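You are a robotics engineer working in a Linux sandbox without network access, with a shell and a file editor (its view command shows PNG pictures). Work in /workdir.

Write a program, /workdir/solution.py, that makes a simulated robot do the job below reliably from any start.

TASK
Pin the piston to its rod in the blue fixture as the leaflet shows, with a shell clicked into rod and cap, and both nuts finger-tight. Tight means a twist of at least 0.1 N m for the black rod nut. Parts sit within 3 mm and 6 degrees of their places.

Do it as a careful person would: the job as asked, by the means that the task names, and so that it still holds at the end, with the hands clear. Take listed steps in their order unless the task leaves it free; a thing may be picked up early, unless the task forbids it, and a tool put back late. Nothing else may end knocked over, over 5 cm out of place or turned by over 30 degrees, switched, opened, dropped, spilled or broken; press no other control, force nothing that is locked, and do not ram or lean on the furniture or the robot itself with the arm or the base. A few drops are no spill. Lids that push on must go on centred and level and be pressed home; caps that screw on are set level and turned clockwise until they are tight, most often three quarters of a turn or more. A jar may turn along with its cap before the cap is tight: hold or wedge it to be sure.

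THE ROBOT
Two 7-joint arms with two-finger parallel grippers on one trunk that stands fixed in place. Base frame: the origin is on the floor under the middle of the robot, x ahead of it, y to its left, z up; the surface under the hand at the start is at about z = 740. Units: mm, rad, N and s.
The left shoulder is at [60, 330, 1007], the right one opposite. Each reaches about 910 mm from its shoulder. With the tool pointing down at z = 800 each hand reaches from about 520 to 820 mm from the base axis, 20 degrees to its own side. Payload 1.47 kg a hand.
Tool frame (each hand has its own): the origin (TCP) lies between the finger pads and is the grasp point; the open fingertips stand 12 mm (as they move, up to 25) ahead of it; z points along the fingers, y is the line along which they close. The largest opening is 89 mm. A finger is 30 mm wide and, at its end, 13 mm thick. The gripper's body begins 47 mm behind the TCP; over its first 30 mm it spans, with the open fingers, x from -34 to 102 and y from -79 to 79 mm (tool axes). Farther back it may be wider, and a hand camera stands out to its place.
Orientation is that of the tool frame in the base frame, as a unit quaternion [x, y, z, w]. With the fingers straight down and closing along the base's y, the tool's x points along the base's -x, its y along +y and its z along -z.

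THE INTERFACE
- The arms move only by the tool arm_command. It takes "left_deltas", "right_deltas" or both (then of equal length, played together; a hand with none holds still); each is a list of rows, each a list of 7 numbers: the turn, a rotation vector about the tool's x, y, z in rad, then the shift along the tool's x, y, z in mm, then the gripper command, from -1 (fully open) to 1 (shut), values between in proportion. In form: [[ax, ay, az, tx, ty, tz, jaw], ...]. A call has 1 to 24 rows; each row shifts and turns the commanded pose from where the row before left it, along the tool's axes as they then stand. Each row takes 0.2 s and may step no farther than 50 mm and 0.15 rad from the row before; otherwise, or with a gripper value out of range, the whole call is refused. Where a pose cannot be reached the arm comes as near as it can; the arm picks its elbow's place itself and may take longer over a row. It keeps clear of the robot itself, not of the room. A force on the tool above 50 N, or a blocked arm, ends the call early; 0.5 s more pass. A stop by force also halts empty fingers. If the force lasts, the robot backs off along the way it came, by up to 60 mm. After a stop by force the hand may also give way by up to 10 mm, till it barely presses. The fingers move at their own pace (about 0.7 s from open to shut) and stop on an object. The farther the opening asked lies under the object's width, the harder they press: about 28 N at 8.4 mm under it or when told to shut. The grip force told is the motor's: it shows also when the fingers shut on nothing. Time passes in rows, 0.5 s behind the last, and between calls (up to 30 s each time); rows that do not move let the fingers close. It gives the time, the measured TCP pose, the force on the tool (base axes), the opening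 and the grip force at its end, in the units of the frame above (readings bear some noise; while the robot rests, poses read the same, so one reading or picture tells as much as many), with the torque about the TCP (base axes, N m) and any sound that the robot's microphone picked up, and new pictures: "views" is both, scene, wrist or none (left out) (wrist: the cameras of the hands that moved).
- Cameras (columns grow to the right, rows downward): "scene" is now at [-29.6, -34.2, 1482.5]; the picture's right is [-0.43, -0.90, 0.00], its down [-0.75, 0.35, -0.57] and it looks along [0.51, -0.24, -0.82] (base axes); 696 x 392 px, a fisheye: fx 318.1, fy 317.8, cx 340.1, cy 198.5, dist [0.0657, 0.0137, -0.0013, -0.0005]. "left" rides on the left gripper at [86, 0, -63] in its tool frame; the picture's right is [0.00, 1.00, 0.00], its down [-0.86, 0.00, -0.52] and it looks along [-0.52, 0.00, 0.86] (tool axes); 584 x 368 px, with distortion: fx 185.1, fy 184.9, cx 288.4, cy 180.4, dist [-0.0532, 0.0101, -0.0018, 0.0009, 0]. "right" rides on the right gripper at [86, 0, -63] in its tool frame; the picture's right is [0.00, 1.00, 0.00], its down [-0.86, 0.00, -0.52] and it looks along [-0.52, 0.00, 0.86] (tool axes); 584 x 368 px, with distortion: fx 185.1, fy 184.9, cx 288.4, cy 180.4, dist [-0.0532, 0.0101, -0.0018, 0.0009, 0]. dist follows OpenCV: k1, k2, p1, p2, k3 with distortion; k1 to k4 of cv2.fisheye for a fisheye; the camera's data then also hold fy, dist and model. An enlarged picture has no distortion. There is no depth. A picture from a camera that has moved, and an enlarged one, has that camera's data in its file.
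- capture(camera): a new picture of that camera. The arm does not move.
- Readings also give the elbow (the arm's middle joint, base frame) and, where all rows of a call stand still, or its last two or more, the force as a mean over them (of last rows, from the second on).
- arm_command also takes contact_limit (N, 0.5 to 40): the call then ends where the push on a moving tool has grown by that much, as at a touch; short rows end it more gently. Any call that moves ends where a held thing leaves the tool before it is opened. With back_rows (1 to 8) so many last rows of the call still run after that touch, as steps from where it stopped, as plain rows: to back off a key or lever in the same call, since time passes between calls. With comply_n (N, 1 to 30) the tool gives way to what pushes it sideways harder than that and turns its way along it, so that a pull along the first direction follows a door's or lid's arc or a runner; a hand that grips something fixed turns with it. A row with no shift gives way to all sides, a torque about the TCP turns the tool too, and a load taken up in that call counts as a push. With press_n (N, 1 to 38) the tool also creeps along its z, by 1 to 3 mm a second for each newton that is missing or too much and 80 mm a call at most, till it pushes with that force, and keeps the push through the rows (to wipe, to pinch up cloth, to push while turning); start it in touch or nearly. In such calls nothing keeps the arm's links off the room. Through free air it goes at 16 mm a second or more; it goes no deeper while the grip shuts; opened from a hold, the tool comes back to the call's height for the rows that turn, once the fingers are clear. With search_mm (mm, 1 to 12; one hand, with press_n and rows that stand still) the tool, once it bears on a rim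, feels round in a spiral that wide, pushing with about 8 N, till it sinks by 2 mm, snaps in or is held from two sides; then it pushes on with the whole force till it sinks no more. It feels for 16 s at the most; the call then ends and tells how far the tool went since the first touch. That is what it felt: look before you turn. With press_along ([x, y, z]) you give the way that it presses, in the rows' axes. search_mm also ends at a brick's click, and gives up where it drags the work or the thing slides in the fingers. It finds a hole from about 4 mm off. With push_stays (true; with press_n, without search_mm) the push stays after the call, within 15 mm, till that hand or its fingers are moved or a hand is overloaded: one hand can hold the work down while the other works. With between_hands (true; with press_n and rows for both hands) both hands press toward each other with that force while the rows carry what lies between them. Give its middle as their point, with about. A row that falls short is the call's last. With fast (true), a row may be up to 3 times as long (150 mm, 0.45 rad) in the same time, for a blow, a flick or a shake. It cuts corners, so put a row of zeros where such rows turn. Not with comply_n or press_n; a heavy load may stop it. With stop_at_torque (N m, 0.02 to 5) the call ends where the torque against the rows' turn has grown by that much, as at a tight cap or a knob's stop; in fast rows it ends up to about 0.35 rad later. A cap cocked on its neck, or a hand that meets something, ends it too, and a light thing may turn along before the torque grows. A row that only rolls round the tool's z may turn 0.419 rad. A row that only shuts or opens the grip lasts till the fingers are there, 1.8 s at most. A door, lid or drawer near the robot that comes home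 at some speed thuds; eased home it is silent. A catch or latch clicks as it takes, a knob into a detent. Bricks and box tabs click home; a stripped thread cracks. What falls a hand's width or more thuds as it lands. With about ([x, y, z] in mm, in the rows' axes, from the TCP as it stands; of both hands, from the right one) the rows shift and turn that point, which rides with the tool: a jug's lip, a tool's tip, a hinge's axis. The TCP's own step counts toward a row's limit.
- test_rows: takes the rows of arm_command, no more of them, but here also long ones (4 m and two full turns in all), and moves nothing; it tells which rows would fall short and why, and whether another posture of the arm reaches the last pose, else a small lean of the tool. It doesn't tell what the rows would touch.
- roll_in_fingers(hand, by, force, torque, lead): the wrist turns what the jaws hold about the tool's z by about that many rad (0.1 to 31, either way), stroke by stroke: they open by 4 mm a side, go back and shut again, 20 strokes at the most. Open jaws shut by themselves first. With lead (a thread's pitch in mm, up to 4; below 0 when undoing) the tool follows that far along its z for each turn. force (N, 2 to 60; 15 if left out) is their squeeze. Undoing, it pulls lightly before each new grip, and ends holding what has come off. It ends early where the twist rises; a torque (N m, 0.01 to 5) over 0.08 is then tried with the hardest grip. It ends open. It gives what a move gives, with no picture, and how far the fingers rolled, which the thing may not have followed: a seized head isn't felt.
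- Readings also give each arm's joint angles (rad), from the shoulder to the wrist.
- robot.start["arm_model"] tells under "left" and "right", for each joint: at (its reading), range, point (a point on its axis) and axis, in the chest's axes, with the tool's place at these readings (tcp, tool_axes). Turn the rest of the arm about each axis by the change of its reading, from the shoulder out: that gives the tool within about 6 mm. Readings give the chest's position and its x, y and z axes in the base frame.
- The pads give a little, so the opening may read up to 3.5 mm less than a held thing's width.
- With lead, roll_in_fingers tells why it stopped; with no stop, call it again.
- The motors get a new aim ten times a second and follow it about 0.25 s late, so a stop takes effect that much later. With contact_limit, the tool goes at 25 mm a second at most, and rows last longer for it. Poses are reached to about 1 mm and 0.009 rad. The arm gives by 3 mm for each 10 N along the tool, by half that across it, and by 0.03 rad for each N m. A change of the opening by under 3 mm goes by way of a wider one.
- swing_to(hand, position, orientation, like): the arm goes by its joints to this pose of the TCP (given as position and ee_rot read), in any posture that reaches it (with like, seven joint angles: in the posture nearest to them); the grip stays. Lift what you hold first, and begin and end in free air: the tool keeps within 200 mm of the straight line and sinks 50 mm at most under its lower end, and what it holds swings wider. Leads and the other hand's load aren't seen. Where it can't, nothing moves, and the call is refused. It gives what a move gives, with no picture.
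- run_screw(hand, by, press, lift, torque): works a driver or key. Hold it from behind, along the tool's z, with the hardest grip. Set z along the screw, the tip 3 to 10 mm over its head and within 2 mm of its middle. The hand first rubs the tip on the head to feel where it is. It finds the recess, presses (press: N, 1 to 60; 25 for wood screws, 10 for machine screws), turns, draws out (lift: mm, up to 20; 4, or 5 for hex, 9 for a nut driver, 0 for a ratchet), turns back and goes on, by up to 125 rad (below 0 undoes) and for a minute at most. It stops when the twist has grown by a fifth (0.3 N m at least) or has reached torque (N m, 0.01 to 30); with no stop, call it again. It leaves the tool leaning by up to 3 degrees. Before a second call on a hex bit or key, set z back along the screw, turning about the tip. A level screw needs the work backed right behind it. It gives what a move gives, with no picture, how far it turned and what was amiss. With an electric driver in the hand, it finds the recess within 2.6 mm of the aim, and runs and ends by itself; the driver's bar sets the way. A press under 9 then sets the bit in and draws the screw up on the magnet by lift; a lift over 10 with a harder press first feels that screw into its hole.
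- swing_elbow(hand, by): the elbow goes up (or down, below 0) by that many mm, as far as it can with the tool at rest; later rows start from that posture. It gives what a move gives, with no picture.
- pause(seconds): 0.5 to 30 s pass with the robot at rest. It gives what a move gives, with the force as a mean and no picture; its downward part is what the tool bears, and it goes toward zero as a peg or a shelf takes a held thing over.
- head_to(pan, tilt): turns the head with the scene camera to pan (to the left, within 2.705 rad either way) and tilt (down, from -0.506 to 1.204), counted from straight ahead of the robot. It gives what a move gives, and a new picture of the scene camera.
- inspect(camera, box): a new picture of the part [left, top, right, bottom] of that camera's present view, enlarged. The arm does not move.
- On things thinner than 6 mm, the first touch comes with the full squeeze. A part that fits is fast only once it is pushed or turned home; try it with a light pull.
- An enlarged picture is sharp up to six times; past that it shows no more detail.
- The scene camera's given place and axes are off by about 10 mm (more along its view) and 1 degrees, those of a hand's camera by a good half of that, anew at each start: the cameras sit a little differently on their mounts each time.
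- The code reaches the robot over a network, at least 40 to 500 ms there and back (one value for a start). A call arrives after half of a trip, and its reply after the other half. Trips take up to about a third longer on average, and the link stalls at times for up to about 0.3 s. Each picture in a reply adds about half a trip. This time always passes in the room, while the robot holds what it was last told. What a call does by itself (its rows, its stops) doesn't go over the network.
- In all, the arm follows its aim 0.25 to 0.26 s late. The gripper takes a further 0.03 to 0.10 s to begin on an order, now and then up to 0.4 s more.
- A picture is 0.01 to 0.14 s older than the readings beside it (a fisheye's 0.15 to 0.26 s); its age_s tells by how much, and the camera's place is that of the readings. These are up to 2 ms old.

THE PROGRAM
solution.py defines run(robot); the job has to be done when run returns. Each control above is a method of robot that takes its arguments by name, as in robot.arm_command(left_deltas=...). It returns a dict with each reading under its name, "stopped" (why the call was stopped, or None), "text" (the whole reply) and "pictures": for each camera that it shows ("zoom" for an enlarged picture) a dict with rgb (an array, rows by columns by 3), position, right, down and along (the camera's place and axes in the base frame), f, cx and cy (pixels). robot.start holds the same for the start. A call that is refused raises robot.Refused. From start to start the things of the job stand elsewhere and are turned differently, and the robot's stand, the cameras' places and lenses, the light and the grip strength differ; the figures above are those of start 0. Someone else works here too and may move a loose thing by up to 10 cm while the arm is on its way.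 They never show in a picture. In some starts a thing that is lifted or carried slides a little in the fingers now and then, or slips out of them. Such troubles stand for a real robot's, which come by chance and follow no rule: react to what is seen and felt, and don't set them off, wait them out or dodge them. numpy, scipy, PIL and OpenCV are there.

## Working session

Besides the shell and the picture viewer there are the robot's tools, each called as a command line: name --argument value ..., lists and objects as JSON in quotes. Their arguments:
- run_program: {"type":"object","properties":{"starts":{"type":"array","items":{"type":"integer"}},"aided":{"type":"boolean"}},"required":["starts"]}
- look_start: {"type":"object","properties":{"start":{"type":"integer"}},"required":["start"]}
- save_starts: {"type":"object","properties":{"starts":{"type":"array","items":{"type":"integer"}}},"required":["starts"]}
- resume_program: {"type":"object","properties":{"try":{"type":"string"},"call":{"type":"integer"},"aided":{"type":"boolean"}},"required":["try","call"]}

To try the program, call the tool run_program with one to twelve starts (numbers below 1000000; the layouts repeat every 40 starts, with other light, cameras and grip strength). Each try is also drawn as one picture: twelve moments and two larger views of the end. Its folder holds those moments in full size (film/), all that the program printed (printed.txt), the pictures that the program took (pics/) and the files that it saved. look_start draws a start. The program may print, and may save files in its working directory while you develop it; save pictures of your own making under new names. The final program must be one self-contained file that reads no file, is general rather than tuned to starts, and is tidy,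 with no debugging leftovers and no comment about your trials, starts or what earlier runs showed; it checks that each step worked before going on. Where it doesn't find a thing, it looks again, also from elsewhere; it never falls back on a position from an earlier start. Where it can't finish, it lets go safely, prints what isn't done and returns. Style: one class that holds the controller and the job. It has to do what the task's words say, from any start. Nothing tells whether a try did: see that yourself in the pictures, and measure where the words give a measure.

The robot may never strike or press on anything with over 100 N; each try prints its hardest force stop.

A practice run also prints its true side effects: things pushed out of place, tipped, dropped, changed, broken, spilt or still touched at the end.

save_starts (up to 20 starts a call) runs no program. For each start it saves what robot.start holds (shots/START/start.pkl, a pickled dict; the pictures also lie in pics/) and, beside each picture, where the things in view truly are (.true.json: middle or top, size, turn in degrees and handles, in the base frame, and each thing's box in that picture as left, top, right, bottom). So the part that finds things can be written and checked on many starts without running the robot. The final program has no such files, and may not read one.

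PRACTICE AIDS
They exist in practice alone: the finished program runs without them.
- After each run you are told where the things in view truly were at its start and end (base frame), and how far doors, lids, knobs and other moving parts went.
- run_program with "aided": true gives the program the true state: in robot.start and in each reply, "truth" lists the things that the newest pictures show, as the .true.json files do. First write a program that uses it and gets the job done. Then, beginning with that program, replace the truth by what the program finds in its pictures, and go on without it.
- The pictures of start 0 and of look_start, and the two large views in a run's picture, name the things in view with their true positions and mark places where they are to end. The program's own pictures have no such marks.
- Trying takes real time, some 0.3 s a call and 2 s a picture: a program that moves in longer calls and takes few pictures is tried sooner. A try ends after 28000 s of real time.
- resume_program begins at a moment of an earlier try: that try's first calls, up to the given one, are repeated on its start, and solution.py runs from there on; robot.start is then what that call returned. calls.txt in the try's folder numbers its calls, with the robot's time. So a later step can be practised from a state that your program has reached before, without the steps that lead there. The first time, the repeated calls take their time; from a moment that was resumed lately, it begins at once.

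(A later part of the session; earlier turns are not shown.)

```bash
cd /workdir && ls && wc -l src/* && cat src/d_arm.py
```

```text
dev
lay.py
pics
runs
shots
solution.py
src
start0
  236 src/a_geometry.py
  247 src/b_models.py
  268 src/c_vision.py
  126 src/d_arm.py
  440 src/e_job.py
  285 src/f_handling.py
  235 src/g_steps.py
   49 src/h_whole.py
    4 src/z_run.py
 1890 total


# ---------------------------------------------------------------- the arm

ELBOW_FOLD = 2.85   # with the elbow folded farther, the arm moves by rows but does not swing


def make_arm(start):
    model, chest = start['arm_model']['right'], squared(start['chest position'], start['chest axes'])
    axes = np.array(model['axis']) @ chest[:3, :3].T
    axes /= norm(axes, axis=1)[:, None]
    tool = squared(model['tcp'], model['tool_axes'])
    return Record(at=np.array(model['at']), limits=np.array(model['range']), points=apply(chest, model['point']),
                  axes=axes, cross=np.cross(np.eye(3), axes[:, None]), tool=chest @ tool)


def forward(arm, joints):
    """Tool pose, joint points, joint axes and Jacobian (lengths in units of 300 mm) for each set of joint angles."""
    rotation, origin = np.tile(np.eye(3), (len(joints), 1, 1)), np.zeros((len(joints), 3))
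    points, axes = np.empty((2, len(joints), 7, 3))
    for i, (angle, cross) in enumerate(zip((joints - arm.at).T[..., None, None], arm.cross)):
        points[:, i], axes[:, i] = rotation @ arm.points[i] + origin, rotation @ arm.axes[i]
        rotation = rotation @ (np.eye(3) + np.sin(angle) * cross + (1 - np.cos(angle)) * (cross @ cross))
        origin = points[:, i] - rotation @ arm.points[i]
    tool = np.tile(np.eye(4), (len(joints), 1, 1))
    tool[:, :3, :3], tool[:, :3, 3] = rotation, origin
    tool = tool @ arm.tool
    jacobian = np.concatenate([np.cross(axes, tool[:, None, :3, 3] - points) / 300, axes], 2).swapaxes(1, 2)
    return tool, points, axes, jacobian


def pursue(arm, joints, targets, rounds):
    """Moves the joints toward the targets by the least change, as the robot does. Gives joints and the miss in mm."""
    for _ in range(rounds):
        tool, _, _, jacobian = forward(arm, joints)
        spin = Rotation.from_matrix(targets[:, :3, :3] @ tool[:, :3, :3].swapaxes(1, 2)).as_rotvec()
        error = np.c_[(targets[:, :3, 3] - tool[:, :3, 3]) / 300, spin]
        back = jacobian.swapaxes(1, 2)
        change = (back @ np.linalg.solve(jacobian @ back + 2e-4 * np.eye(6), error[..., None]))[..., 0]
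        joints = joints + change * np.minimum(1, 0.5 / (abs(change).max(1, keepdims=True) + 1e-9))
    return joints, 300 * norm(error, axis=1)


def follow(arm, joints, ways):
    """The joint angles along each of the dense ways, and where the arm keeps to it."""
    track, kept = [], []
    for targets in ways.swapaxes(0, 1):
        joints, miss = pursue(arm, joints, targets, 2)
        track.append(joints)
        kept.append(miss < 8)
    return np.stack(track, 1), np.stack(kept, 1)


def postures(arm, targets):
    """Several sets of joint angles for each target (elbow in five places, wrist both ways), and which reach it."""
    wrist = targets[:, :3, 3] - 250 * targets[:, :3, Z] - arm.points[0]
    seeds = np.array([(*shoulder, 1.6, *hand) for hand in ((0, 1.2, 0), (2.2, -0.6, 0), (-2.2, -0.6, 0))
                      for shoulder in ((0, 0.2, 0), (1, 0.6, -0.9), (-1, 0.6, 0.9), (-1, -0.6, 0.9), (1, -0.5, -0.9))])
    joints = (seeds + np.arctan2(wrist[:, Y], wrist[:, X])[:, None, None] * np.eye(7)[0]).reshape(-1, 7)
    targets = np.repeat(targets, len(seeds), axis=0)
    rest = forward(arm, joints)[0][:, :3, :3].swapaxes(1, 2) @ targets[:, :3, :3]
    joints[:, 6] = np.arctan2(rest[:, 1, 0] - rest[:, 0, 1], rest[:, 0, 0] + rest[:, 1, 1])
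    joints, miss = pursue(arm, joints, targets, 14)
    joints[:, ::2] = (joints[:, ::2] + np.pi) % (2 * np.pi) - np.pi
    return joints.reshape(-1, len(seeds), 7), (miss < 1).reshape(-1, len(seeds))


def ease(arm, joints, obstacles):
    """The elbow's fold, room for the links, travel in the joints and agility: 0 where they run out, 1 where ample."""
    flat = joints.reshape(-1, 7)
    tool, points, axes, jacobian = forward(arm, flat)
    elbow, wrist, flange = points[:, 3], points[:, 4], points[:, 6]
    forearm, aside = [wrist - back * axes[:, 4] for back in (80, 160, 240)], -70 * axes[:, 3]
    links = np.stack([elbow, elbow + aside, (elbow + forearm[2]) / 2 + aside, forearm[2] + aside, *forearm,
                      wrist - 40 * axes[:, 5], wrist + 25 * axes[:, 5], flange - 95 * axes[:, 6],
                      flange - 30 * axes[:, 6]], 1)
    room = (point_distance(links, obstacles).min(2) - (60, 62, 62, 62, 65, 55, 55, 50, 55, 55, 45)).min(1)
    hand = (tool[:, None] @ np.array([[0, 0, -10, 1], [95, 0, -80, 1], [0, 55, -65, 1], [0, -55, -65, 1],
                                      [0, 0, -130, 1]])[..., None])[..., :3, 0]
    upper = np.stack([arm.points[0] + share * (points[:, 2] - arm.points[0]) for share in (0, 0.35, 0.7)], 1)
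    column = np.broadcast_to(arm.points[0] - np.outer((80, 170, 260), (0, 0, 1)), upper.shape)
    for outer, inner, apart in ((hand, np.concatenate([upper, column, links[:, 3:7]], 1), 85),
                                (links[:, 7:], np.concatenate([upper, column], 1), 115)):
        room = np.minimum(room, norm(outer[:, :, None] - inner[:, None], axis=3).min((1, 2)) - apart)
    travel = np.minimum(flat - arm.limits[:, 0], arm.limits[:, 1] - flat).min(1)
    agility = np.sqrt(np.maximum(np.linalg.eigvalsh(jacobian @ jacobian.swapaxes(1, 2))[:, 0], 0))
    margins = (ELBOW_FOLD - flat[:, 3]) / 0.15, (room - 5) / 55, (travel - 0.12) / 0.45, (agility - 0.08) / 0.15
    return np.array(margins).reshape(4, *joints.shape[:-1])


def strain(arm, joints, obstacles, least):
    """How awkward each posture is; infinite where it leaves less than the least margin."""
    margins = ease(arm, joints, obstacles)
    cost = 3 * (np.maximum(1 - margins[1:], 0) ** 2).sum(0) + np.maximum(1 - margins[0], 0) + 2 * (margins[0] < 0.2)
    return np.where(margins[1:].min(0) < least, np.inf, cost)


def best_postures(arm, ways, obstacles, near, least=0.05):
    """For each way, the cost of the easiest posture in which the arm can follow it, and its first joint angles.

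    The ways lie close together, so those that end turned alike are rated once.
    """
    _, distinct, alike = np.unique(np.round(ways[:, -1, :3, :3].reshape(-1, 9) + 1e-4, 1), True, True, axis=0)
    joints, reached = postures(arm, ways[distinct, -1])
    cost = np.where(reached, strain(arm, joints, obstacles, least), np.inf)
    extra = 0.15 * norm(joints - near, axis=2) + 0.25 * abs(joints[..., 4])
    cost[np.argsort(np.argsort(cost + extra)) >= 4] = np.inf
    way, seed = np.nonzero(np.isfinite(cost))
    if len(way):
        track, kept = follow(arm, joints[way, seed], densify(ways[distinct, ::-1], 35)[way])
        joints[way, seed] = track[:, -1]
        cost[way, seed] = np.where(kept, strain(arm, track, obstacles, least), np.inf).max(1)
    best = alike, (cost + extra).argmin(1)[alike]
    return (cost + extra)[best], pursue(arm, joints[best], ways[:, 0], 3)[0]


def swing_pieces(arm, start, end):
    """Splits a move by the joints into pieces short enough to stay near their chords; gives the ends of these."""
    for count in range(int(abs(end - start).max() / 2.5) + 1, 6):
        joints = np.linspace(start, end, 8 * count + 1)
        places = forward(arm, joints)[0][:, :3, 3]
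        pieces = [places[8 * i:8 * i + 9] for i in range(count)]
        if all(norm(p - np.linspace(p[0], p[-1], 9), axis=1).max() < 120 and p[:, Z].min() > p[::8, Z].min() - 30
               for p in pieces):
            break
    return joints[8::8]
```

```bash
cd /workdir && cat src/e_job.py
```

```text
# ---------------------------------------------------------------- the job

PARKED = shift(380, 380, 1100)
ROBOT_ITSELF = blocks([block(-90, 40, -50, 50, 700, 1600), block(-100, 500, 250, 480, 1050, 1450),
                       block(-50, 150, 240, 420, 700, 1300), block(-100, 160, -500, 500, 600, 740)])
LITTER = blocks([block(-290, 125, -227, 320, 0, 40)])
LANE = blocks([block(-200, 0, -45, 45, 0, 40)])
STANDOFF, LIFT, TRIES = 65, 40, 10
TIGHT = 0.2     # N m
LOOKOUTS = (-190, 30), (-150, -110), (-150, 150), (-250, 0)
ON_TABLE, IN_HAND, SLID = (4, 4, 0.3, 0.2, 0.2, 5), (0.4, 0.3, 0.4, 0.4, 0.6, 0.4), (2, 0.3, 2, 0.4, 4, 0.4)
HUNG = (0.8, 1, 0.15, 0.1, 0.3, 0.6)
WAYS_UP = [(turn(Z, azimuth) @ turn(Y, tilt))[:3, Z] for azimuth, tilt in
           ((0, 0), (180, 37), (90, 37), (-90, 37), (-45, 45), (135, 20), (-135, 20), (90, 9), (180, 90))]


def rows_along(corners, step, jaw):
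    poses = densify(np.array([corners]), step, 0.13)[0]
    return [[*np.roll(untwist(inv(a) @ b), 3).tolist(), jaw] for a, b in zip(poses, poses[1:])]


def lowering(poses):
    """Paths that lower a part to these poses."""
    return np.stack([shift(z=LIFT) @ poses, poses], 1)


class PistonJob:
    """Drives the right arm through the leaflet's steps. Whatever goes wrong in a step raises RuntimeError."""

    def __init__(self, robot):
        self.robot, self.reply = robot, robot.start
        self.arm = make_arm(robot.start)
        self.lens = robot.start['pictures']['right']
        self.correction = np.eye(4)     # from the camera's given pose to its true one
        self.biases = []                # from the tool's reading to its pose in each picture
        self.aimed = self.tool()        # where the tool comes to rest under the present command
        self.jaw = -1.0
        self.way_out = []               # poses by which the hand leaves the work that it is at
        self.bench = None               # pose of the fixture
        self.surveyed = False           # whether all that lies on the table is known
        self.held = self.grip = None
        self.snapped = False
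        self.random = np.random.default_rng(0)
        kinds = dict(piston=piston_kind(), rod=rod_kind(), pin=pin_kind(), cap=cap_kind(), shell=shell_kind(),
                     nut=nut_kind())
        self.parts = [Record(number=number, name=name, kind=kinds[name], pose=None, in_hand=None, seated=False)
                      for number, name in enumerate(('piston', 'rod', 'cap', 'pin', 'shell', 'shell', 'nut', 'nut'))]
        self.begun = {}                 # shells and nuts that are set in their places, by the names of these

    # ------------------------------------------------------------ controller

    def call(self, control, **arguments):
        reply = getattr(self.robot, control)(**arguments)
        self.reply = {**self.reply, **reply}
        self.snapped |= 'snap' in reply['text']
        return reply

    def act(self, control, **arguments):
        """Moves the robot and watches the load; tells why the move was stopped, if it was."""
        reply = self.call(control, **arguments)
        self.aimed = self.tool()
        if self.held and (self.gap() < self.grip.width - 5 or 'left the tool' in reply['text']
                          or 'thud' in reply['text']):
            raise RuntimeError(f'the {self.held.name} has slipped')
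        return reply['stopped']

    def reading(self, hand='right'):
        return frame(self.reply[f'{hand}_position'], Rotation.from_quat(self.reply[f'{hand}_ee_rot']).as_matrix())

    def bias(self):
        return np.median(self.biases or [np.zeros(6)], 0)

    def tool(self):
        return compound(self.bias(), self.reading())

    def joints(self):
        return np.array(self.reply['right_joint angles'])

    def gap(self):
        return float(np.clip(self.reply['right_finger_gap'], 0, WIDEST))

    def send(self, rows, hand='right', **options):
        for first in range(0, len(rows), 24):
            stopped = self.act('arm_command', **{f'{hand}_deltas': rows[first:first + 24]}, **options)
            if stopped:
                return stopped
        return None

    def go(self, corners, step, **options):
        """Goes straight from corner to corner. After slow moves the reading's scatter is averaged out."""
        stopped = self.send(rows_along([self.aimed, *corners], step, self.jaw), **options)
        error = untwist(inv(corners[-1]) @ self.tool())
        if not stopped and step < 6 and norm(error[:3]) < 1.6:
            self.aimed = corners[-1] @ twist(0.4 * error)
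        return stopped

    def move(self, *corners, step=40):
        """Goes through the corners and makes sure of arriving."""
        for _ in range(2):
            stopped = self.go(corners, step)
            distance, angle = offset(self.tool(), corners[-1])
            if stopped or distance > 25:
                raise RuntimeError(f'a move ended {distance:.0f} mm short ({stopped})')
            if distance < 5 and angle < 2:
                return
            corners = corners[-1:]
        raise RuntimeError('the arm does not reach its aim')

    def glide(self, target):
        """Goes straight to a target, the last bit in short legs that take out the arm's lag."""
        way = densify(np.array([[self.aimed, target]]), 1)[0]
        for short, step in ((7, 12), (3.5, 4), (0, 4)):
            if short == 0 or len(way) > short + 2:
                self.move(way[-1 - int(short)], step=step)

    def feel(self, target, limit, step=1.5):
        """Goes gently toward the target; tells whether a touch ended the move."""
        return bool(self.go([target], step, contact_limit=limit))

    def press(self, direction, force, seconds, **options):
        along = (np.array(direction, float) @ self.tool()[:3, :3]).tolist()
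        self.send([[0, 0, 0, 0, 0, 0, self.jaw]] * round(5 * seconds), press_n=force, press_along=along, **options)

    def set_gap(self, gap):
        self.jaw, aimed = float(np.clip(1 - 2 * gap / WIDEST, -1, 1)), self.aimed
        self.send([[0, 0, 0, 0, 0, 0, self.jaw]])
        if offset(aimed, self.aimed)[0] < 1.6:
            self.aimed = aimed

    def swing(self, joints, target=None, halvings=2):
        """Goes by the joints to a posture, in halves where the robot refuses the whole."""
        pose = forward(self.arm, joints[None])[0][0] if target is None else compound(-self.bias(), target)
        try:
            stopped = self.act('swing_to', hand='right', position=pose[:3, 3].tolist(), like=joints.tolist(),
                               orientation=Rotation.from_matrix(pose[:3, :3]).as_quat().tolist())
        except self.robot.Refused:
            if not halvings:
                raise
            self.swing((self.joints() + joints) / 2, None, halvings - 1)
            self.swing(joints, target, halvings - 1)
        else:
            if stopped:
                raise RuntimeError(f'a swing was stopped ({stopped})')

    # ------------------------------------------------------------ finding a way

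    def furniture(self):
        return [(SURROUNDINGS, self.bench), (FIXTURE.boxes, self.bench), (PIN_HOLDER.boxes, self.bench @ HOLDER),
                (ROBOT_ITSELF, np.eye(4))]

    def obstacles(self, without=(), aloft=False):
        """All that the hand must keep clear of; aloft, or before a survey, that is all low on the table."""
        parts = [(part.kind.boxes, part.pose) for part in self.parts
                 if part.pose is not None and part is not self.held and part not in without]
        return gather(self.furniture() + parts + [(LITTER, self.bench)] * (aloft or not self.surveyed))

    def hand_and_load(self):
        load = [(self.held.kind.boxes, self.held.in_hand)] if self.held else []
        return gather([(hand_boxes(round(self.gap())), np.eye(4)), *load])

    def in_free_air(self, poses, margin):
        """Whether the hand and its load are clear of everything, and the load is over the table's free part."""
        free = clearance(poses, self.hand_and_load(), self.obstacles(aloft=True), far=margin + 1) > margin
        x, y, _ = np.moveaxis(apply(inv(self.bench), poses[..., :3, 3]), -1, 0)
        return free & (x > MAT[0] + 15) & (y < MAT[3] + 15) if self.held else free

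    def gateways(self, pose, joints, margin):
        """Places in free air to which straight ways lead from a pose, with their joint angles and distances."""
        lengths, fixed = np.arange(0, 241, 10), self.obstacles()
        righting = np.cross(pose[:3, Z], (0, 0, -1)) / 150
        steps = [np.r_[direction, 0, 0, 0] for direction in (-pose[:3, Z], *WAYS_UP)]
        steps += [np.r_[direction, righting] for direction in WAYS_UP[:3]]
        ways = np.array([[compound(length * step, pose) for length in lengths] for step in steps])
        track, kept = follow(self.arm, np.tile(joints, (len(ways), 1)), ways)
        margins, room = ease(self.arm, track, fixed), clearance(ways, self.hand_and_load(), fixed, far=6)
        kept &= (margins > np.minimum(margins[..., :1], 0) - 0.1).all(0) & (room > room[:, :1] - 2)
        free = np.logical_and.accumulate(kept, 1) & (margins.min(0) > 0) & self.in_free_air(ways, margin + 4)
        free &= np.cumsum(free, 1) % 5 == 1
        free[1:, 0] = False
        return ways[free], track[free], lengths[free.nonzero()[1]]

    def passable(self, tracks, margin, by_rows=False):
        """Which of these dense tracks of joint angles the arm can run through with its load."""
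        good = ease(self.arm, tracks, self.obstacles())[:4 if by_rows else 3].min((0, 2)) > 0
        for some in (np.s_[3::6], np.s_[:]):
            if good.any():
                tools = forward(self.arm, tracks[good, some].reshape(-1, 7))[0]
                good[good] = self.in_free_air(tools, margin).reshape(good.sum(), -1).all(1)
        return good

    def swingable(self, starts, ends, margin):
        return self.passable(np.linspace(starts, ends, 36, axis=1), margin)

    def detour(self, start, end, margin):
        """Postures, one or two, by way of which the arm can swing from start to end; None if none are found."""
        first, last = forward(self.arm, np.array([start, end]))[0][:, :3, 3]
        for spread in (0.15, 0.4, 0.8):
            shares = self.random.uniform(0.2, 0.8, (120, 1))
            vias = start + shares * (end - start) + self.random.normal(0, spread, (120, 7))
            aims = forward(self.arm, vias)[0]
            aims[:, :3, 3] = first + shares * (last - first) + self.random.normal((0, 0, 40), 70, (120, 3))
            vias = pursue(self.arm, vias, aims, 4)[0]
            vias = vias[ease(self.arm, vias, self.obstacles()).min(0) > 0.3]
            if not len(vias):
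                continue
            near, far = (vias[self.swingable(joints + 0 * vias, vias, margin)] for joints in (start, end))
            if len(near) and len(far):
                between = norm(near[:, None] - far, axis=2)
                length = norm(near - start, axis=1)[:, None] + between + 0.5 * (between > 0) + norm(far - end, axis=1)
                i, j = np.unravel_index(np.argsort(length, axis=None)[:60], length.shape)
                for k in np.flatnonzero(self.swingable(near[i], far[j], margin)):
                    return [near[i[k]], far[j[k]]] if between[i[k], j[k]] else [near[i[k]]]
        return None

    def route(self, target, joints, margin, direct):
        """A way to the target: the gateways out and in, and the postures between them unless rows lead across."""
        outs, starts, away = self.gateways(self.tool(), self.joints(), margin)
        ins, ends, back = self.gateways(target, joints, margin)
        length = away[:, None] + 0.5 * norm(outs[:, None, :3, 3] - ins[:, :3, 3], axis=2) + back
        pairs = np.array(np.unravel_index(np.argsort(length, axis=None), length.shape))
        for first in range(0, min(length.size, 160) if direct else 0, 20):
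            i, j = pairs[:, first:first + 20]
            tracks, kept = follow(self.arm, starts[i], densify(np.stack([outs[i], ins[j]], 1), 15, 0.08))
            straight = kept.all(1) & (abs(tracks[:, -1] - ends[j]).max(1) < 0.2)
            if straight.any():
                for k in np.flatnonzero(straight)[self.passable(tracks[straight], margin, by_rows=True)]:
                    return outs[i[k]], ins[j[k]], []
            for k in np.flatnonzero(self.swingable(starts[i], ends[j], margin)):
                return outs[i[k]], ins[j[k]], [starts[i[k]], ends[j[k]]]
        for i, j in pairs.T[:length.size // 2 + 1:length.size // 10 + 1]:
            vias = self.detour(starts[i], ends[j], margin)
            if vias:
                return outs[i], ins[j], [starts[i], *vias, ends[j]]
        return None

    def travel(self, target, joints):
        """Brings the hand through free air to the target, arriving in the given posture."""
        step, direct = 25 if self.held else 40, True
        for margin in (14, 14, 10, 10, 6):
            found = self.route(target, joints, margin, direct)
            if not found:
                continue
            out, gateway, postures = found
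            if not postures:
                self.move(out, gateway, target, step=step)
                return
            if offset(self.tool(), out)[0] > 4:
                self.move(out, step=step)
            stops = np.concatenate([swing_pieces(self.arm, a, b) for a, b in zip(postures, postures[1:])])
            try:
                for stop in stops[:-1]:
                    self.swing(stop)
                self.swing(stops[-1], gateway)
            except self.robot.Refused:
                direct = False
                continue
            if offset(self.tool(), target)[0] > 4:
                self.move(target, step=step)
            return
        raise RuntimeError('no clear way leads there')

    # ------------------------------------------------------------ looking

    def take(self, reply, camera):
        view = make_view(reply['pictures'][camera], self.correction, self.gap())
        reading, before = self.reading(), self.bias()
        self.biases.append(untwist(frame(view.tool[:3, 3] - reading[:3, 3], view.tool[:3, :3] @ reading[:3, :3].T)))
        self.aimed = compound(self.bias() - before, self.aimed)
        return view

    def look(self, points, margin=8):
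        """An enlarged picture that holds the points, with so many mm around them."""
        lens = self.lens
        wide = Record(camera=self.tool() @ CAMERA @ self.correction, f=lens['f'], centre=(lens['cx'], lens['cy']),
                      bend=lens['dist'])
        pixels, size = project(wide, points), np.array(lens['rgb'].shape[1::-1])
        half = np.maximum(np.ptp(pixels, axis=0) / 2 + margin * magnification(wide, np.mean(points, 0)), size / 14)
        half = np.minimum(half, size / 2 - 1)
        middle = np.clip((pixels.min(0) + pixels.max(0)) / 2, half, size - 1 - half)
        box = np.r_[middle - half, middle + half].round().astype(int).tolist()
        return self.take(self.call('inspect', camera='right', box=box), 'zoom')

    def face(self, point, stances):
        """Points the camera at a place from the first easy one of the (azimuth, tilt, distance) stances."""
        poses = np.array([frame(point, (hand_axes(azimuth, tilt) @ CAMERA)[:3, :3]) @ shift(z=-distance) @ inv(CAMERA)
                          for azimuth, tilt, distance in stances])
        fixed = self.obstacles()
        cost, joints = best_postures(self.arm, poses[:, None], fixed, self.joints())
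        cost += 0.3 * np.arange(len(poses))
        cost[clearance(poses, self.hand_and_load(), fixed) < 19] = np.inf
        if np.isfinite(cost.min()):
            self.travel(poses[cost.argmin()], joints[cost.argmin()])
        return np.isfinite(cost.min())

    def screens(self, view, without=()):
        """What may hide a part in this view."""
        things = [(finger_shapes(view.gap).whole, view.tool), (FIXTURE.shape, self.bench),
                  (PIN_HOLDER.shape, self.bench @ HOLDER)]
        for part in self.parts:
            pose = view.tool @ part.in_hand if part is self.held else part.pose
            if pose is not None and part not in without:
                things.append((part.kind.shape, pose))
        return things

    # ------------------------------------------------------------ getting ready

    def park_left_arm(self):
        start = self.reading('left')
        for _ in range(2):
            self.send(rows_along([self.reading('left'), frame(PARKED[:3, 3], start[:3, :3])], 45, -1.0), hand='left')
            if self.reading('left')[Y, 3] > PARKED[Y, 3] - 30:
                return
        raise RuntimeError('the left arm does not get out of the way')

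    def find_bench(self):
        view = make_view(self.lens, self.correction, WIDEST)
        for x, y in ((0, 0), (60, 60), (-60, 60), (0, 60)):
            if x or y:
                self.move(shift(x, y) @ self.tool())
                view = self.take(self.call('capture', camera='right'), 'right')
            self.bench = find_mat(view)
            if self.bench is not None:
                return
        raise RuntimeError('the mat with the fixture is not to be seen')

    def sight_fixture(self):
        """Fits the fixture, wherever the camera's error puts it in the picture."""
        view = self.look(apply(self.bench, FIXTURE.shape.points), margin=22)
        screens = [(finger_shapes(view.gap).whole, view.tool)]
        pose, _ = slide(view, FIXTURE.shape, self.bench, 35, screens)
        result = fit([view], FIXTURE.shape, pose, (15, 15, 15, 2, 2, 2), lambda _: screens, basis=pose,
                     reaches=(5, 3.5, 2.5, 1.6, 1, 0.7))
        return view, result

    def sight_fingers(self):
        shapes = finger_shapes(round(self.gap(), 1))
        view = self.look(apply(self.tool(), shapes.plates.points), margin=4)
        pose = view.camera @ inv(CAMERA @ self.correction)
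        pose, _ = slide(view, shapes.plates, pose, 4, [(shapes.links, pose)])
        return view, fit([view], shapes.plates, pose, (3, 3, 3, 0.3, 0.3, 0.3), lambda _: [(shapes.links, pose)],
                         basis=pose, reaches=(1.2, 0.8, 0.5, 0.4))

    def calibrate(self):
        """Finds the fixture and the camera's true place on the hand."""
        sightings, fingers, misfit = [], [], np.inf
        for azimuth, tilt in ((0, 45), (-60, 45), (-90, 15), (60, 15), (0, 5), (-30, 25), (30, 35), (-60, 0)):
            stances = [(azimuth * share, tilt + more, distance) for share in (1, 0.7) for more in (0, -10, 10)
                       for distance in (260, 310)]
            if not self.face(apply(self.bench, (0, 0, 70)), stances):
                continue
            view, result = self.sight_fixture()
            if result.share > 0.5:
                sightings.append((view, result))
                self.correction, self.bench, misfit = solve_camera(sightings, fingers, self.bench)
            if len(sightings) >= 5 and misfit < 2:
                break
        else:
            raise RuntimeError('the fixture cannot be measured')
        for y in (40, 110, -30):
            self.face(apply(self.bench, (-110, y, 0)), [(0, 25, 230), (0, 10, 230), (-40, 20, 230)])
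            for gap in (WIDEST, 30):
                self.set_gap(gap)
                view, result = self.sight_fingers()
                if result.share > 0.5:
                    fingers.append((view, result))
            self.set_gap(WIDEST)
            if fingers:
                break
        self.correction, self.bench, _ = solve_camera(sightings, fingers, self.bench)

    # ------------------------------------------------------------ finding the parts

    def find_parts(self, view, wanted):
        """Checks that the wanted parts lie where they were, and searches the view for those that do not."""
        maps, screens = colour_maps(view, self.bench), self.screens(view, without=wanted)
        holder = screens.pop(2)
        for shape, pose in screens:
            blank_out(maps, view, shape, pose)
        fixed, level = gather(self.furniture()), self.bench[Z, 3]

        def accept(part, results):
            best = max(results, key=lambda result: result.merit, default=None)
            part.pose = settled(part.kind, best.pose, level) if best and best.merit > 0.35 and best.share > 0.6 else None
            if part.pose is not None:
                screens.append((part.kind.shape, part.pose))
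                blank_out(maps, view, *screens[-1])

        screens.append(holder)
        for part in wanted:
            last = self.bench @ HOLDER @ shift(z=27.5) if part.pose is None and part.name == 'pin' else part.pose
            accept(part, [] if last is None else [judge(view, part.kind, last, maps, screens)])
        blank_out(maps, view, *holder)
        for part in wanted:
            if part.pose is None:
                results = []
                for pose, unusual in candidates(view, part.kind, maps, screens, level):
                    if clearance(shift(z=4) @ pose, part.kind.boxes, fixed) > -5:
                        results.append(judge(view, part.kind, pose, maps, screens))
                        results[-1].merit *= 0.75 if unusual else 1
                accept(part, results)

    def overlook(self, x, y):
        stances = [(0, tilt, distance) for distance in (450, 410, 370) for tilt in (15, 5)]
        return self.face(apply(self.bench, (x, y, 0)), stances)

    def survey(self):
        """Brings the places of the loose parts up to date, looking from elsewhere while one is missing."""
        wanted = self.loose(seen=False)
        for lookout in LOOKOUTS:
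            if wanted and self.overlook(*lookout):
                self.set_gap(WIDEST)
                views = [self.look(apply(self.bench, [(a, b, 0) for a in xs for b in ys]), margin=0)
                         for xs in ((-290, -60), (-110, 125)) for ys in ((-215, 80), (20, 320))]
                self.find_parts(join_views(views), wanted)
                wanted = [part for part in wanted if part.pose is None]
        self.surveyed = True

    def loose(self, seen=True):
        return [part for part in self.parts if not part.seated and (part.pose is not None or not seen)]

    def measure(self, part, spread, reach=6, angles=(0,), depths=(0,)):
        """Fits a part from close by; spread tells how far it may be from where it is thought to be.

        Failing that it is sought within reach and turned by the angles, a held part also moved off by the depths.
        """
        held, shape = part is self.held, part.kind.shape
        view = self.look(apply(self.load() if held else part.pose, shape.points), margin=reach + 2)
        screens, plane = self.screens(view, without=[part]), None if held else np.eye(3)[Z]
        poses = [view.tool @ frame(depth * CAMERA[:3, Z]) @ turn(Y, angle) @ part.in_hand
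                 if held else part.pose @ turn(Z, angle) for depth in depths for angle in angles]
        slid = sorted((slide(view, shape, pose, reach, screens, plane) for pose in poses), key=lambda found: -found[1])
        starts = [(view.tool @ part.in_hand if held else part.pose, spread)]
        starts += [(pose, SLID if held else spread) for pose, _ in slid[:6]]
        results = [fit([view], shape, *start, lambda _: screens, view.tool if held else None,
                       reaches=(2.5, 1.6, 1, 0.6, 0.4)) for start in starts]
        result = max(results, key=lambda result: result.share + 0.06 * (result is results[0]))
        result.in_hand = inv(view.tool) @ result.pose
        return result
```

```bash
cd /workdir && cat src/f_handling.py
```

```text
    # ------------------------------------------------------------ choosing grips

    @staticmethod
    def cramp(ways, gaps, fixed, least):
        """The cost of the hand's nearness to things along each way, at its opening; infinite where it would touch."""
        cost = np.full(len(ways), np.inf)
        table, others = (Record(pose=fixed.pose[some], half=fixed.half[some]) for some in (np.s_[:1], np.s_[1:]))
        for gap in np.unique(gaps):
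            hand, left = hand_boxes(gap), np.flatnonzero(gaps == gap)
            left = left[clearance(ways[left], hand, table, far=2).min(1) > least]
            left = left[clearance(ways[left, 0], hand, others, far=2) > least]
            if len(left):
                room = clearance(densify(ways[left], 14), hand, others, far=10).min(1)
                cost[left] = np.where(room > least, 3 * (1 - room / 10) ** 2, np.inf)
        return cost

    def options(self, part, paths, grips, picking=False, ignoring=(), least=1.0):
        """For each path and each grip, the cheapest way of the tool, with its cost and its first joint angles.

        A path leads the part from free air to where it rests; for picking it is run backward.
        """
        fixed = self.obstacles(without=[part, *ignoring])
        holds = part.kind.symmetry @ np.array([grip.pose for grip in grips])[:, None]
        ways = paths[:, None, None, ::-1] @ holds[:, :, None]
        shape, ways = ways.shape[:3], ways.reshape(-1, *paths.shape[1:])
        ways = np.concatenate([ways[:, :1] @ shift(z=-STANDOFF), ways], 1)
        cost, widths, openings = (np.broadcast_to(column[:, None], shape).flatten() for column in
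                                  np.array([(grip.cost, grip.width, grip.opening) for grip in grips]).T)
        cost += self.cramp(ways[:, 1::-1], openings, fixed, least)
        good = np.isfinite(cost)
        cost[good] += self.cramp(ways[good, 1:], widths[good], fixed, least)
        good, joints = np.isfinite(cost), np.zeros((len(ways), 7))
        ways = ways if picking else ways[:, ::-1]
        if good.any():
            effort, joints[good] = best_postures(self.arm, ways[good], fixed, self.joints(), 0.05 * least)
            cost[good] += effort
        best = cost.reshape(shape).argmin(2) + np.arange(0, len(ways), shape[2]).reshape(shape[:2])
        for way in best[np.isfinite(cost[best]) & (joints[best, 3] > ELBOW_FOLD - 0.03)]:
            if best.size > len(grips) or max(self.gateways(ways[way, 0], joints[way], 10)[2], default=0) < 60:
                cost[way] = np.inf
        return Record(cost=cost[best], ways=ways[best], joints=joints[best])

    def free_spots(self, part, for_long=False):
        """Places on the mat where the part can be laid down with room for the hand, the best first."""
        spots = apply(self.bench, [(x, y, 20) for x in range(-230, 41, 15) for y in range(-140, 181, 15)])
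        fixed = gather([(self.obstacles(without=[part]), np.eye(4))] + [(LANE, self.bench)] * for_long)
        room = point_distance(spots, Record(pose=fixed.pose[1:], half=fixed.half[1:])).min(1)
        merit = np.minimum(room, part.kind.size / 2 + 45) - 0.08 * norm(spots - (480, -270, TABLE), axis=1)
        for _ in range(4):
            spot = spots[merit.argmax()]
            merit[norm(spots - spot, axis=1) < 60] = -np.inf
            yield frame((*spot[:2], self.bench[Z, 3]))

    def layings(self, part, spot, rests):
        """Paths that lay the part down at the spot, clear of other things."""
        kind = part.kind
        poses = np.array([spot @ turn(Z, yaw) @ shift(*-apply(rest, kind.middle)[:2]) @ rest
                          for rest in rests for yaw in headings(kind, rest, 30)])
        poses = poses[clearance(shift(z=12) @ poses, kind.boxes, self.obstacles(without=[part])) > 10]
        return lowering(poses)

    def plan(self, part, paths, grips, ignoring=(), regrips=True):
        """How to pick the part up, and where to lay it down first if that grip is not among those that serve a path."""
        every = part.kind.grips
        picks = self.options(part, lowering(part.pose[None]), every, True, ignoring)
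        puts = self.options(part, paths, every, False, ignoring)
        direct = np.where([grips in (None, grip.name) for grip in every], puts.cost.min(0), np.inf)
        if np.isinf(picks.cost).all() or np.isinf(direct).all():
            return None
        total, laying = picks.cost[0] + direct, None
        for spot in self.free_spots(part) if regrips and total.min() > 14 else ():
            layings = self.layings(part, spot, part.kind.rests)
            if not len(layings):
                continue
            there, ahead = self.options(part, layings, every).cost, direct
            for _ in range(2):
                onward = there + (there + ahead).min(1, keepdims=True) + 3
                ahead = np.minimum(direct, onward.min(0))
            totals = picks.cost + onward
            if totals.min() < total.min():
                total, laying = totals.min(0), layings[totals.min(1).argmin()]
            if total.min() < 22:
                break
        best = total.argmin()
        return Record(cost=total[best], grip=every[best], way=picks.ways[0, best], joints=picks.joints[0, best],
                      laying=laying, put=puts.ways[puts.cost[:, best].argmin(), best]) if np.isfinite(total[best]) else None

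    def in_the_way(self, part, paths, grips):
        """The loose part that most hinders bringing this one along a path."""
        loose = [other for other in self.loose() if other is not part]
        plan = self.plan(part, paths, grips, loose)
        if not plan or not loose:
            raise RuntimeError(f'no grip was found for the {part.name}')
        poses = np.concatenate([densify(way[None], 15)[0] for way in (plan.way, plan.put)])
        hand = hand_boxes(plan.grip.opening)
        return min(loose, key=lambda other: clearance(poses, hand, gather([(other.kind.boxes, other.pose)])).min())

    # ------------------------------------------------------------ handling parts

    def aim(self, pose):
        """Where the tool must be for the held part to have this pose."""
        return pose @ inv(self.held.in_hand)

    def load(self):
        """Where the held part is."""
        return self.tool() @ self.held.in_hand

    def locate(self, part, spread, within=8, share=0.55):
        """Brings the pose of a part that is not in the hand up to date."""
        seen = self.measure(part, spread)
        if seen.share < share or offset(seen.pose, part.pose)[0] > within:
            raise RuntimeError(f'the {part.name} is not where it should be')
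        part.pose = seen.pose

    def grasp(self, part, grip):
        """Goes in from the standoff and shuts the fingers on the part."""
        aim = part.pose @ grip.pose
        self.way_out = [aim @ shift(z=-STANDOFF)]
        self.glide(aim @ shift(z=-35))
        if self.feel(aim @ shift(z=-3), 5, step=5) or self.feel(aim, 5):
            if offset(self.tool(), aim)[0] > 3:
                raise RuntimeError(f'the fingers met something on their way to the {part.name}')
            self.move(shift(z=1) @ self.aimed)
        self.set_gap(0)
        if not -4.5 < self.gap() - grip.width < 3:
            self.set_gap(grip.opening)
            raise RuntimeError(f'the fingers missed the {part.name}')
        error = untwist(inv(self.tool()) @ aim) * (1, 0, 1, 0, 1, 0)
        self.held, self.grip, part.in_hand, self.way_out = part, grip, twist(error) @ inv(grip.pose), []

    def pick(self, part, plan):
        """Takes a close look at the part, grips it and lifts it."""
        part.pose, self.grip = plan.way[1] @ inv(plan.grip.pose), plan.grip
        self.set_gap(plan.grip.opening)
        self.travel(plan.way[0], plan.joints)
        self.locate(part, ON_TABLE)
        self.grasp(part, plan.grip)
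        self.move(shift(z=LIFT) @ self.aimed, step=15)
        self.check_load()

    def approach(self, part, path, grips):
        """Brings the empty hand to the start of a part's path with the easiest of the grips, and gives that grip."""
        ways = self.options(part, np.array([path]), grips)
        best = ways.cost.argmin()
        if np.isinf(ways.cost[0, best]):
            raise RuntimeError(f'the fingers cannot get at the {part.name}')
        start = ways.ways[0, best, 0]
        self.set_gap(grips[best].opening)
        self.travel(start, ways.joints[0, best])
        self.way_out = [start]
        return inv(path[0]) @ start

    def distrust_grip(self):
        """Makes the grip that was last chosen, and those like it, less likely to be chosen again."""
        for kind in {id(part.kind): part.kind for part in self.parts}.values():
            if any(grip is self.grip for grip in kind.grips):
                for grip in kind.grips:
                    grip.cost += 1.5 * any(offset(grip.pose, like)[1] < 12 for like in kind.symmetry @ self.grip.pose)

    def check_load(self):
        """Measures how the part lies in the hand; gives how far (mm, degrees) that is from what was thought."""
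        part, before = self.held, self.held.in_hand
        seen = self.measure(part, IN_HAND, angles=(0, -4, 4, -9, 9))
        if seen.share < 0.65:
            part.in_hand = self.measure(part, IN_HAND, 40, range(-90, 91, 10), range(-16, 41, 8)).in_hand
            seen = max(seen, self.measure(part, IN_HAND, angles=(0, -4, 4)), key=lambda result: result.share)
        part.in_hand = seen.in_hand if seen.share > 0.5 else before
        if seen.share <= 0.5:
            raise RuntimeError(f'the {part.name} does not show in the hand')
        return offset(before, part.in_hand)

    def carry(self, paths):
        """Carries the held part to the start of the easiest of the paths, and gives that path."""
        part = self.held
        for _ in range(3):
            grip = Record(**{**vars(self.grip), 'pose': inv(part.in_hand), 'cost': 0.0})
            puts = self.options(part, paths, [grip], least=-1)
            best = puts.cost.argmin()
            if np.isinf(puts.cost[best]):
                break
            part.in_hand = inv(puts.ways[best, 0, 0]) @ paths[best, 0]
            self.travel(puts.ways[best, 0, 0], puts.joints[best, 0])
            if max(self.check_load()) < 3:
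                self.way_out = [self.aim(pose) for pose in paths[best, -2::-1]]
                return paths[best]
        raise RuntimeError(f'the {part.name} lies badly in the hand')

    def check_grip(self):
        """Makes sure that the held part has not slid so far that it could not be worked with."""
        holds = self.held.kind.symmetry @ self.grip.pose
        distance, angle = min((offset(inv(self.held.in_hand), hold) for hold in holds), key=sum)
        if distance > 7 or angle > 35:
            raise RuntimeError(f'the {self.held.name} has slid in the fingers')

    def release(self):
        self.held.pose, self.held = self.load(), None
        self.way_out = [self.aimed @ shift(z=-STANDOFF)]
        self.set_gap(self.grip.opening)

    def back_off(self):
        way, self.way_out = self.way_out, []
        if way:
            self.move(*way, step=15)

    def set_down(self, paths):
        part, place = self.held, self.carry(paths)[-1]
        if self.feel(self.aim(shift(z=6) @ place), 5, step=5):
            raise RuntimeError(f'something lies where the {part.name} was to be laid')
        self.feel(self.aim(shift(z=-4) @ place), 2, step=1)
        self.release()
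        part.pose = place
        self.back_off()

    def bring(self, part, paths, grips=None, nested=False):
        """Gets the part into the hand with a grip that serves one of the paths, regripping on the table as needed."""
        for _ in range(6):
            if part.pose is None:
                raise RuntimeError(f'the {part.name} is not to be seen')
            plan = self.plan(part, paths, grips)
            if plan:
                self.pick(part, plan)
                if plan.laying is None:
                    return
                self.set_down(plan.laying[None])
            elif nested:
                break
            elif part.pose[Z, :3] @ part.kind.rests[0][Z, :3] > 0.9 or not self.tip_over(part):
                self.clear_away(self.in_the_way(part, paths, grips))
            self.survey()
        raise RuntimeError(f'the {part.name} cannot be gripped as it must be')

    def clear_away(self, part):
        """Lays the part, right side up, where there is room."""
        paths = self.layings(part, next(self.free_spots(part, for_long=True)), part.kind.rests[:1])
        self.bring(part, paths, nested=True)
        self.set_down(paths)

    def tip_over(self, part):
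        """Lets go of a fallen part just above the table, as nearly right side up as the hand can hold it."""
        kind, spot = part.kind, next(self.free_spots(part))
        for lean, height in ((0, 7), (25, 7), (40, 7), (25, 14), (40, 14), (55, 7), (55, 14), (100, 7), (100, 14)):
            rests = [resting(kind.shape, turn(axis, lean) @ kind.rests[0], height) for axis in (X, Y)]
            paths = self.layings(part, spot, rests)
            plan = self.plan(part, paths, None, regrips=False)
            if plan:
                self.pick(part, plan)
                self.set_down(paths)
                return True
        return False

    def set_down_by_touch(self):
        """Lowers a part whose pose in the hand is not known onto a free spot, and lets go where it touches."""
        part, spot = self.held, next(self.free_spots(self.held))
        poses = np.array([shift(z=part.kind.size + 40) @ spot @ hand_axes(azimuth, tilt)
                          for azimuth in range(0, 360, 30) for tilt in (0, 20)])
        ways = np.stack([poses, shift(z=-part.kind.size) @ poses], 1)
        cost, joints = best_postures(self.arm, ways, self.obstacles(), self.joints())
        above = poses[cost.argmin()]
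        self.travel(above, joints[cost.argmin()])
        self.feel(shift(z=-part.kind.size - 12) @ above, 3, step=4)
        self.release()
        part.pose, self.surveyed, self.way_out = None, False, [above]
        self.back_off()

    def recover(self):
        """Frees the hand after a step has gone wrong; what it still holds is laid down."""
        part, self.held = self.held, None
        if part:
            self.set_gap(0)
            if self.gap() > self.grip.width - 4.5:
                self.held = part
            else:
                part.pose, self.surveyed = None, False
        self.back_off()
        if self.held:
            try:
                self.check_load()
                spots = self.free_spots(part)
                self.set_down(np.concatenate([self.layings(part, spot, part.kind.rests) for spot in spots]))
            except RuntimeError:
                if not self.held or self.gap() < self.grip.width - 4.5:
                    raise
                self.back_off()
                self.set_down_by_touch()
```

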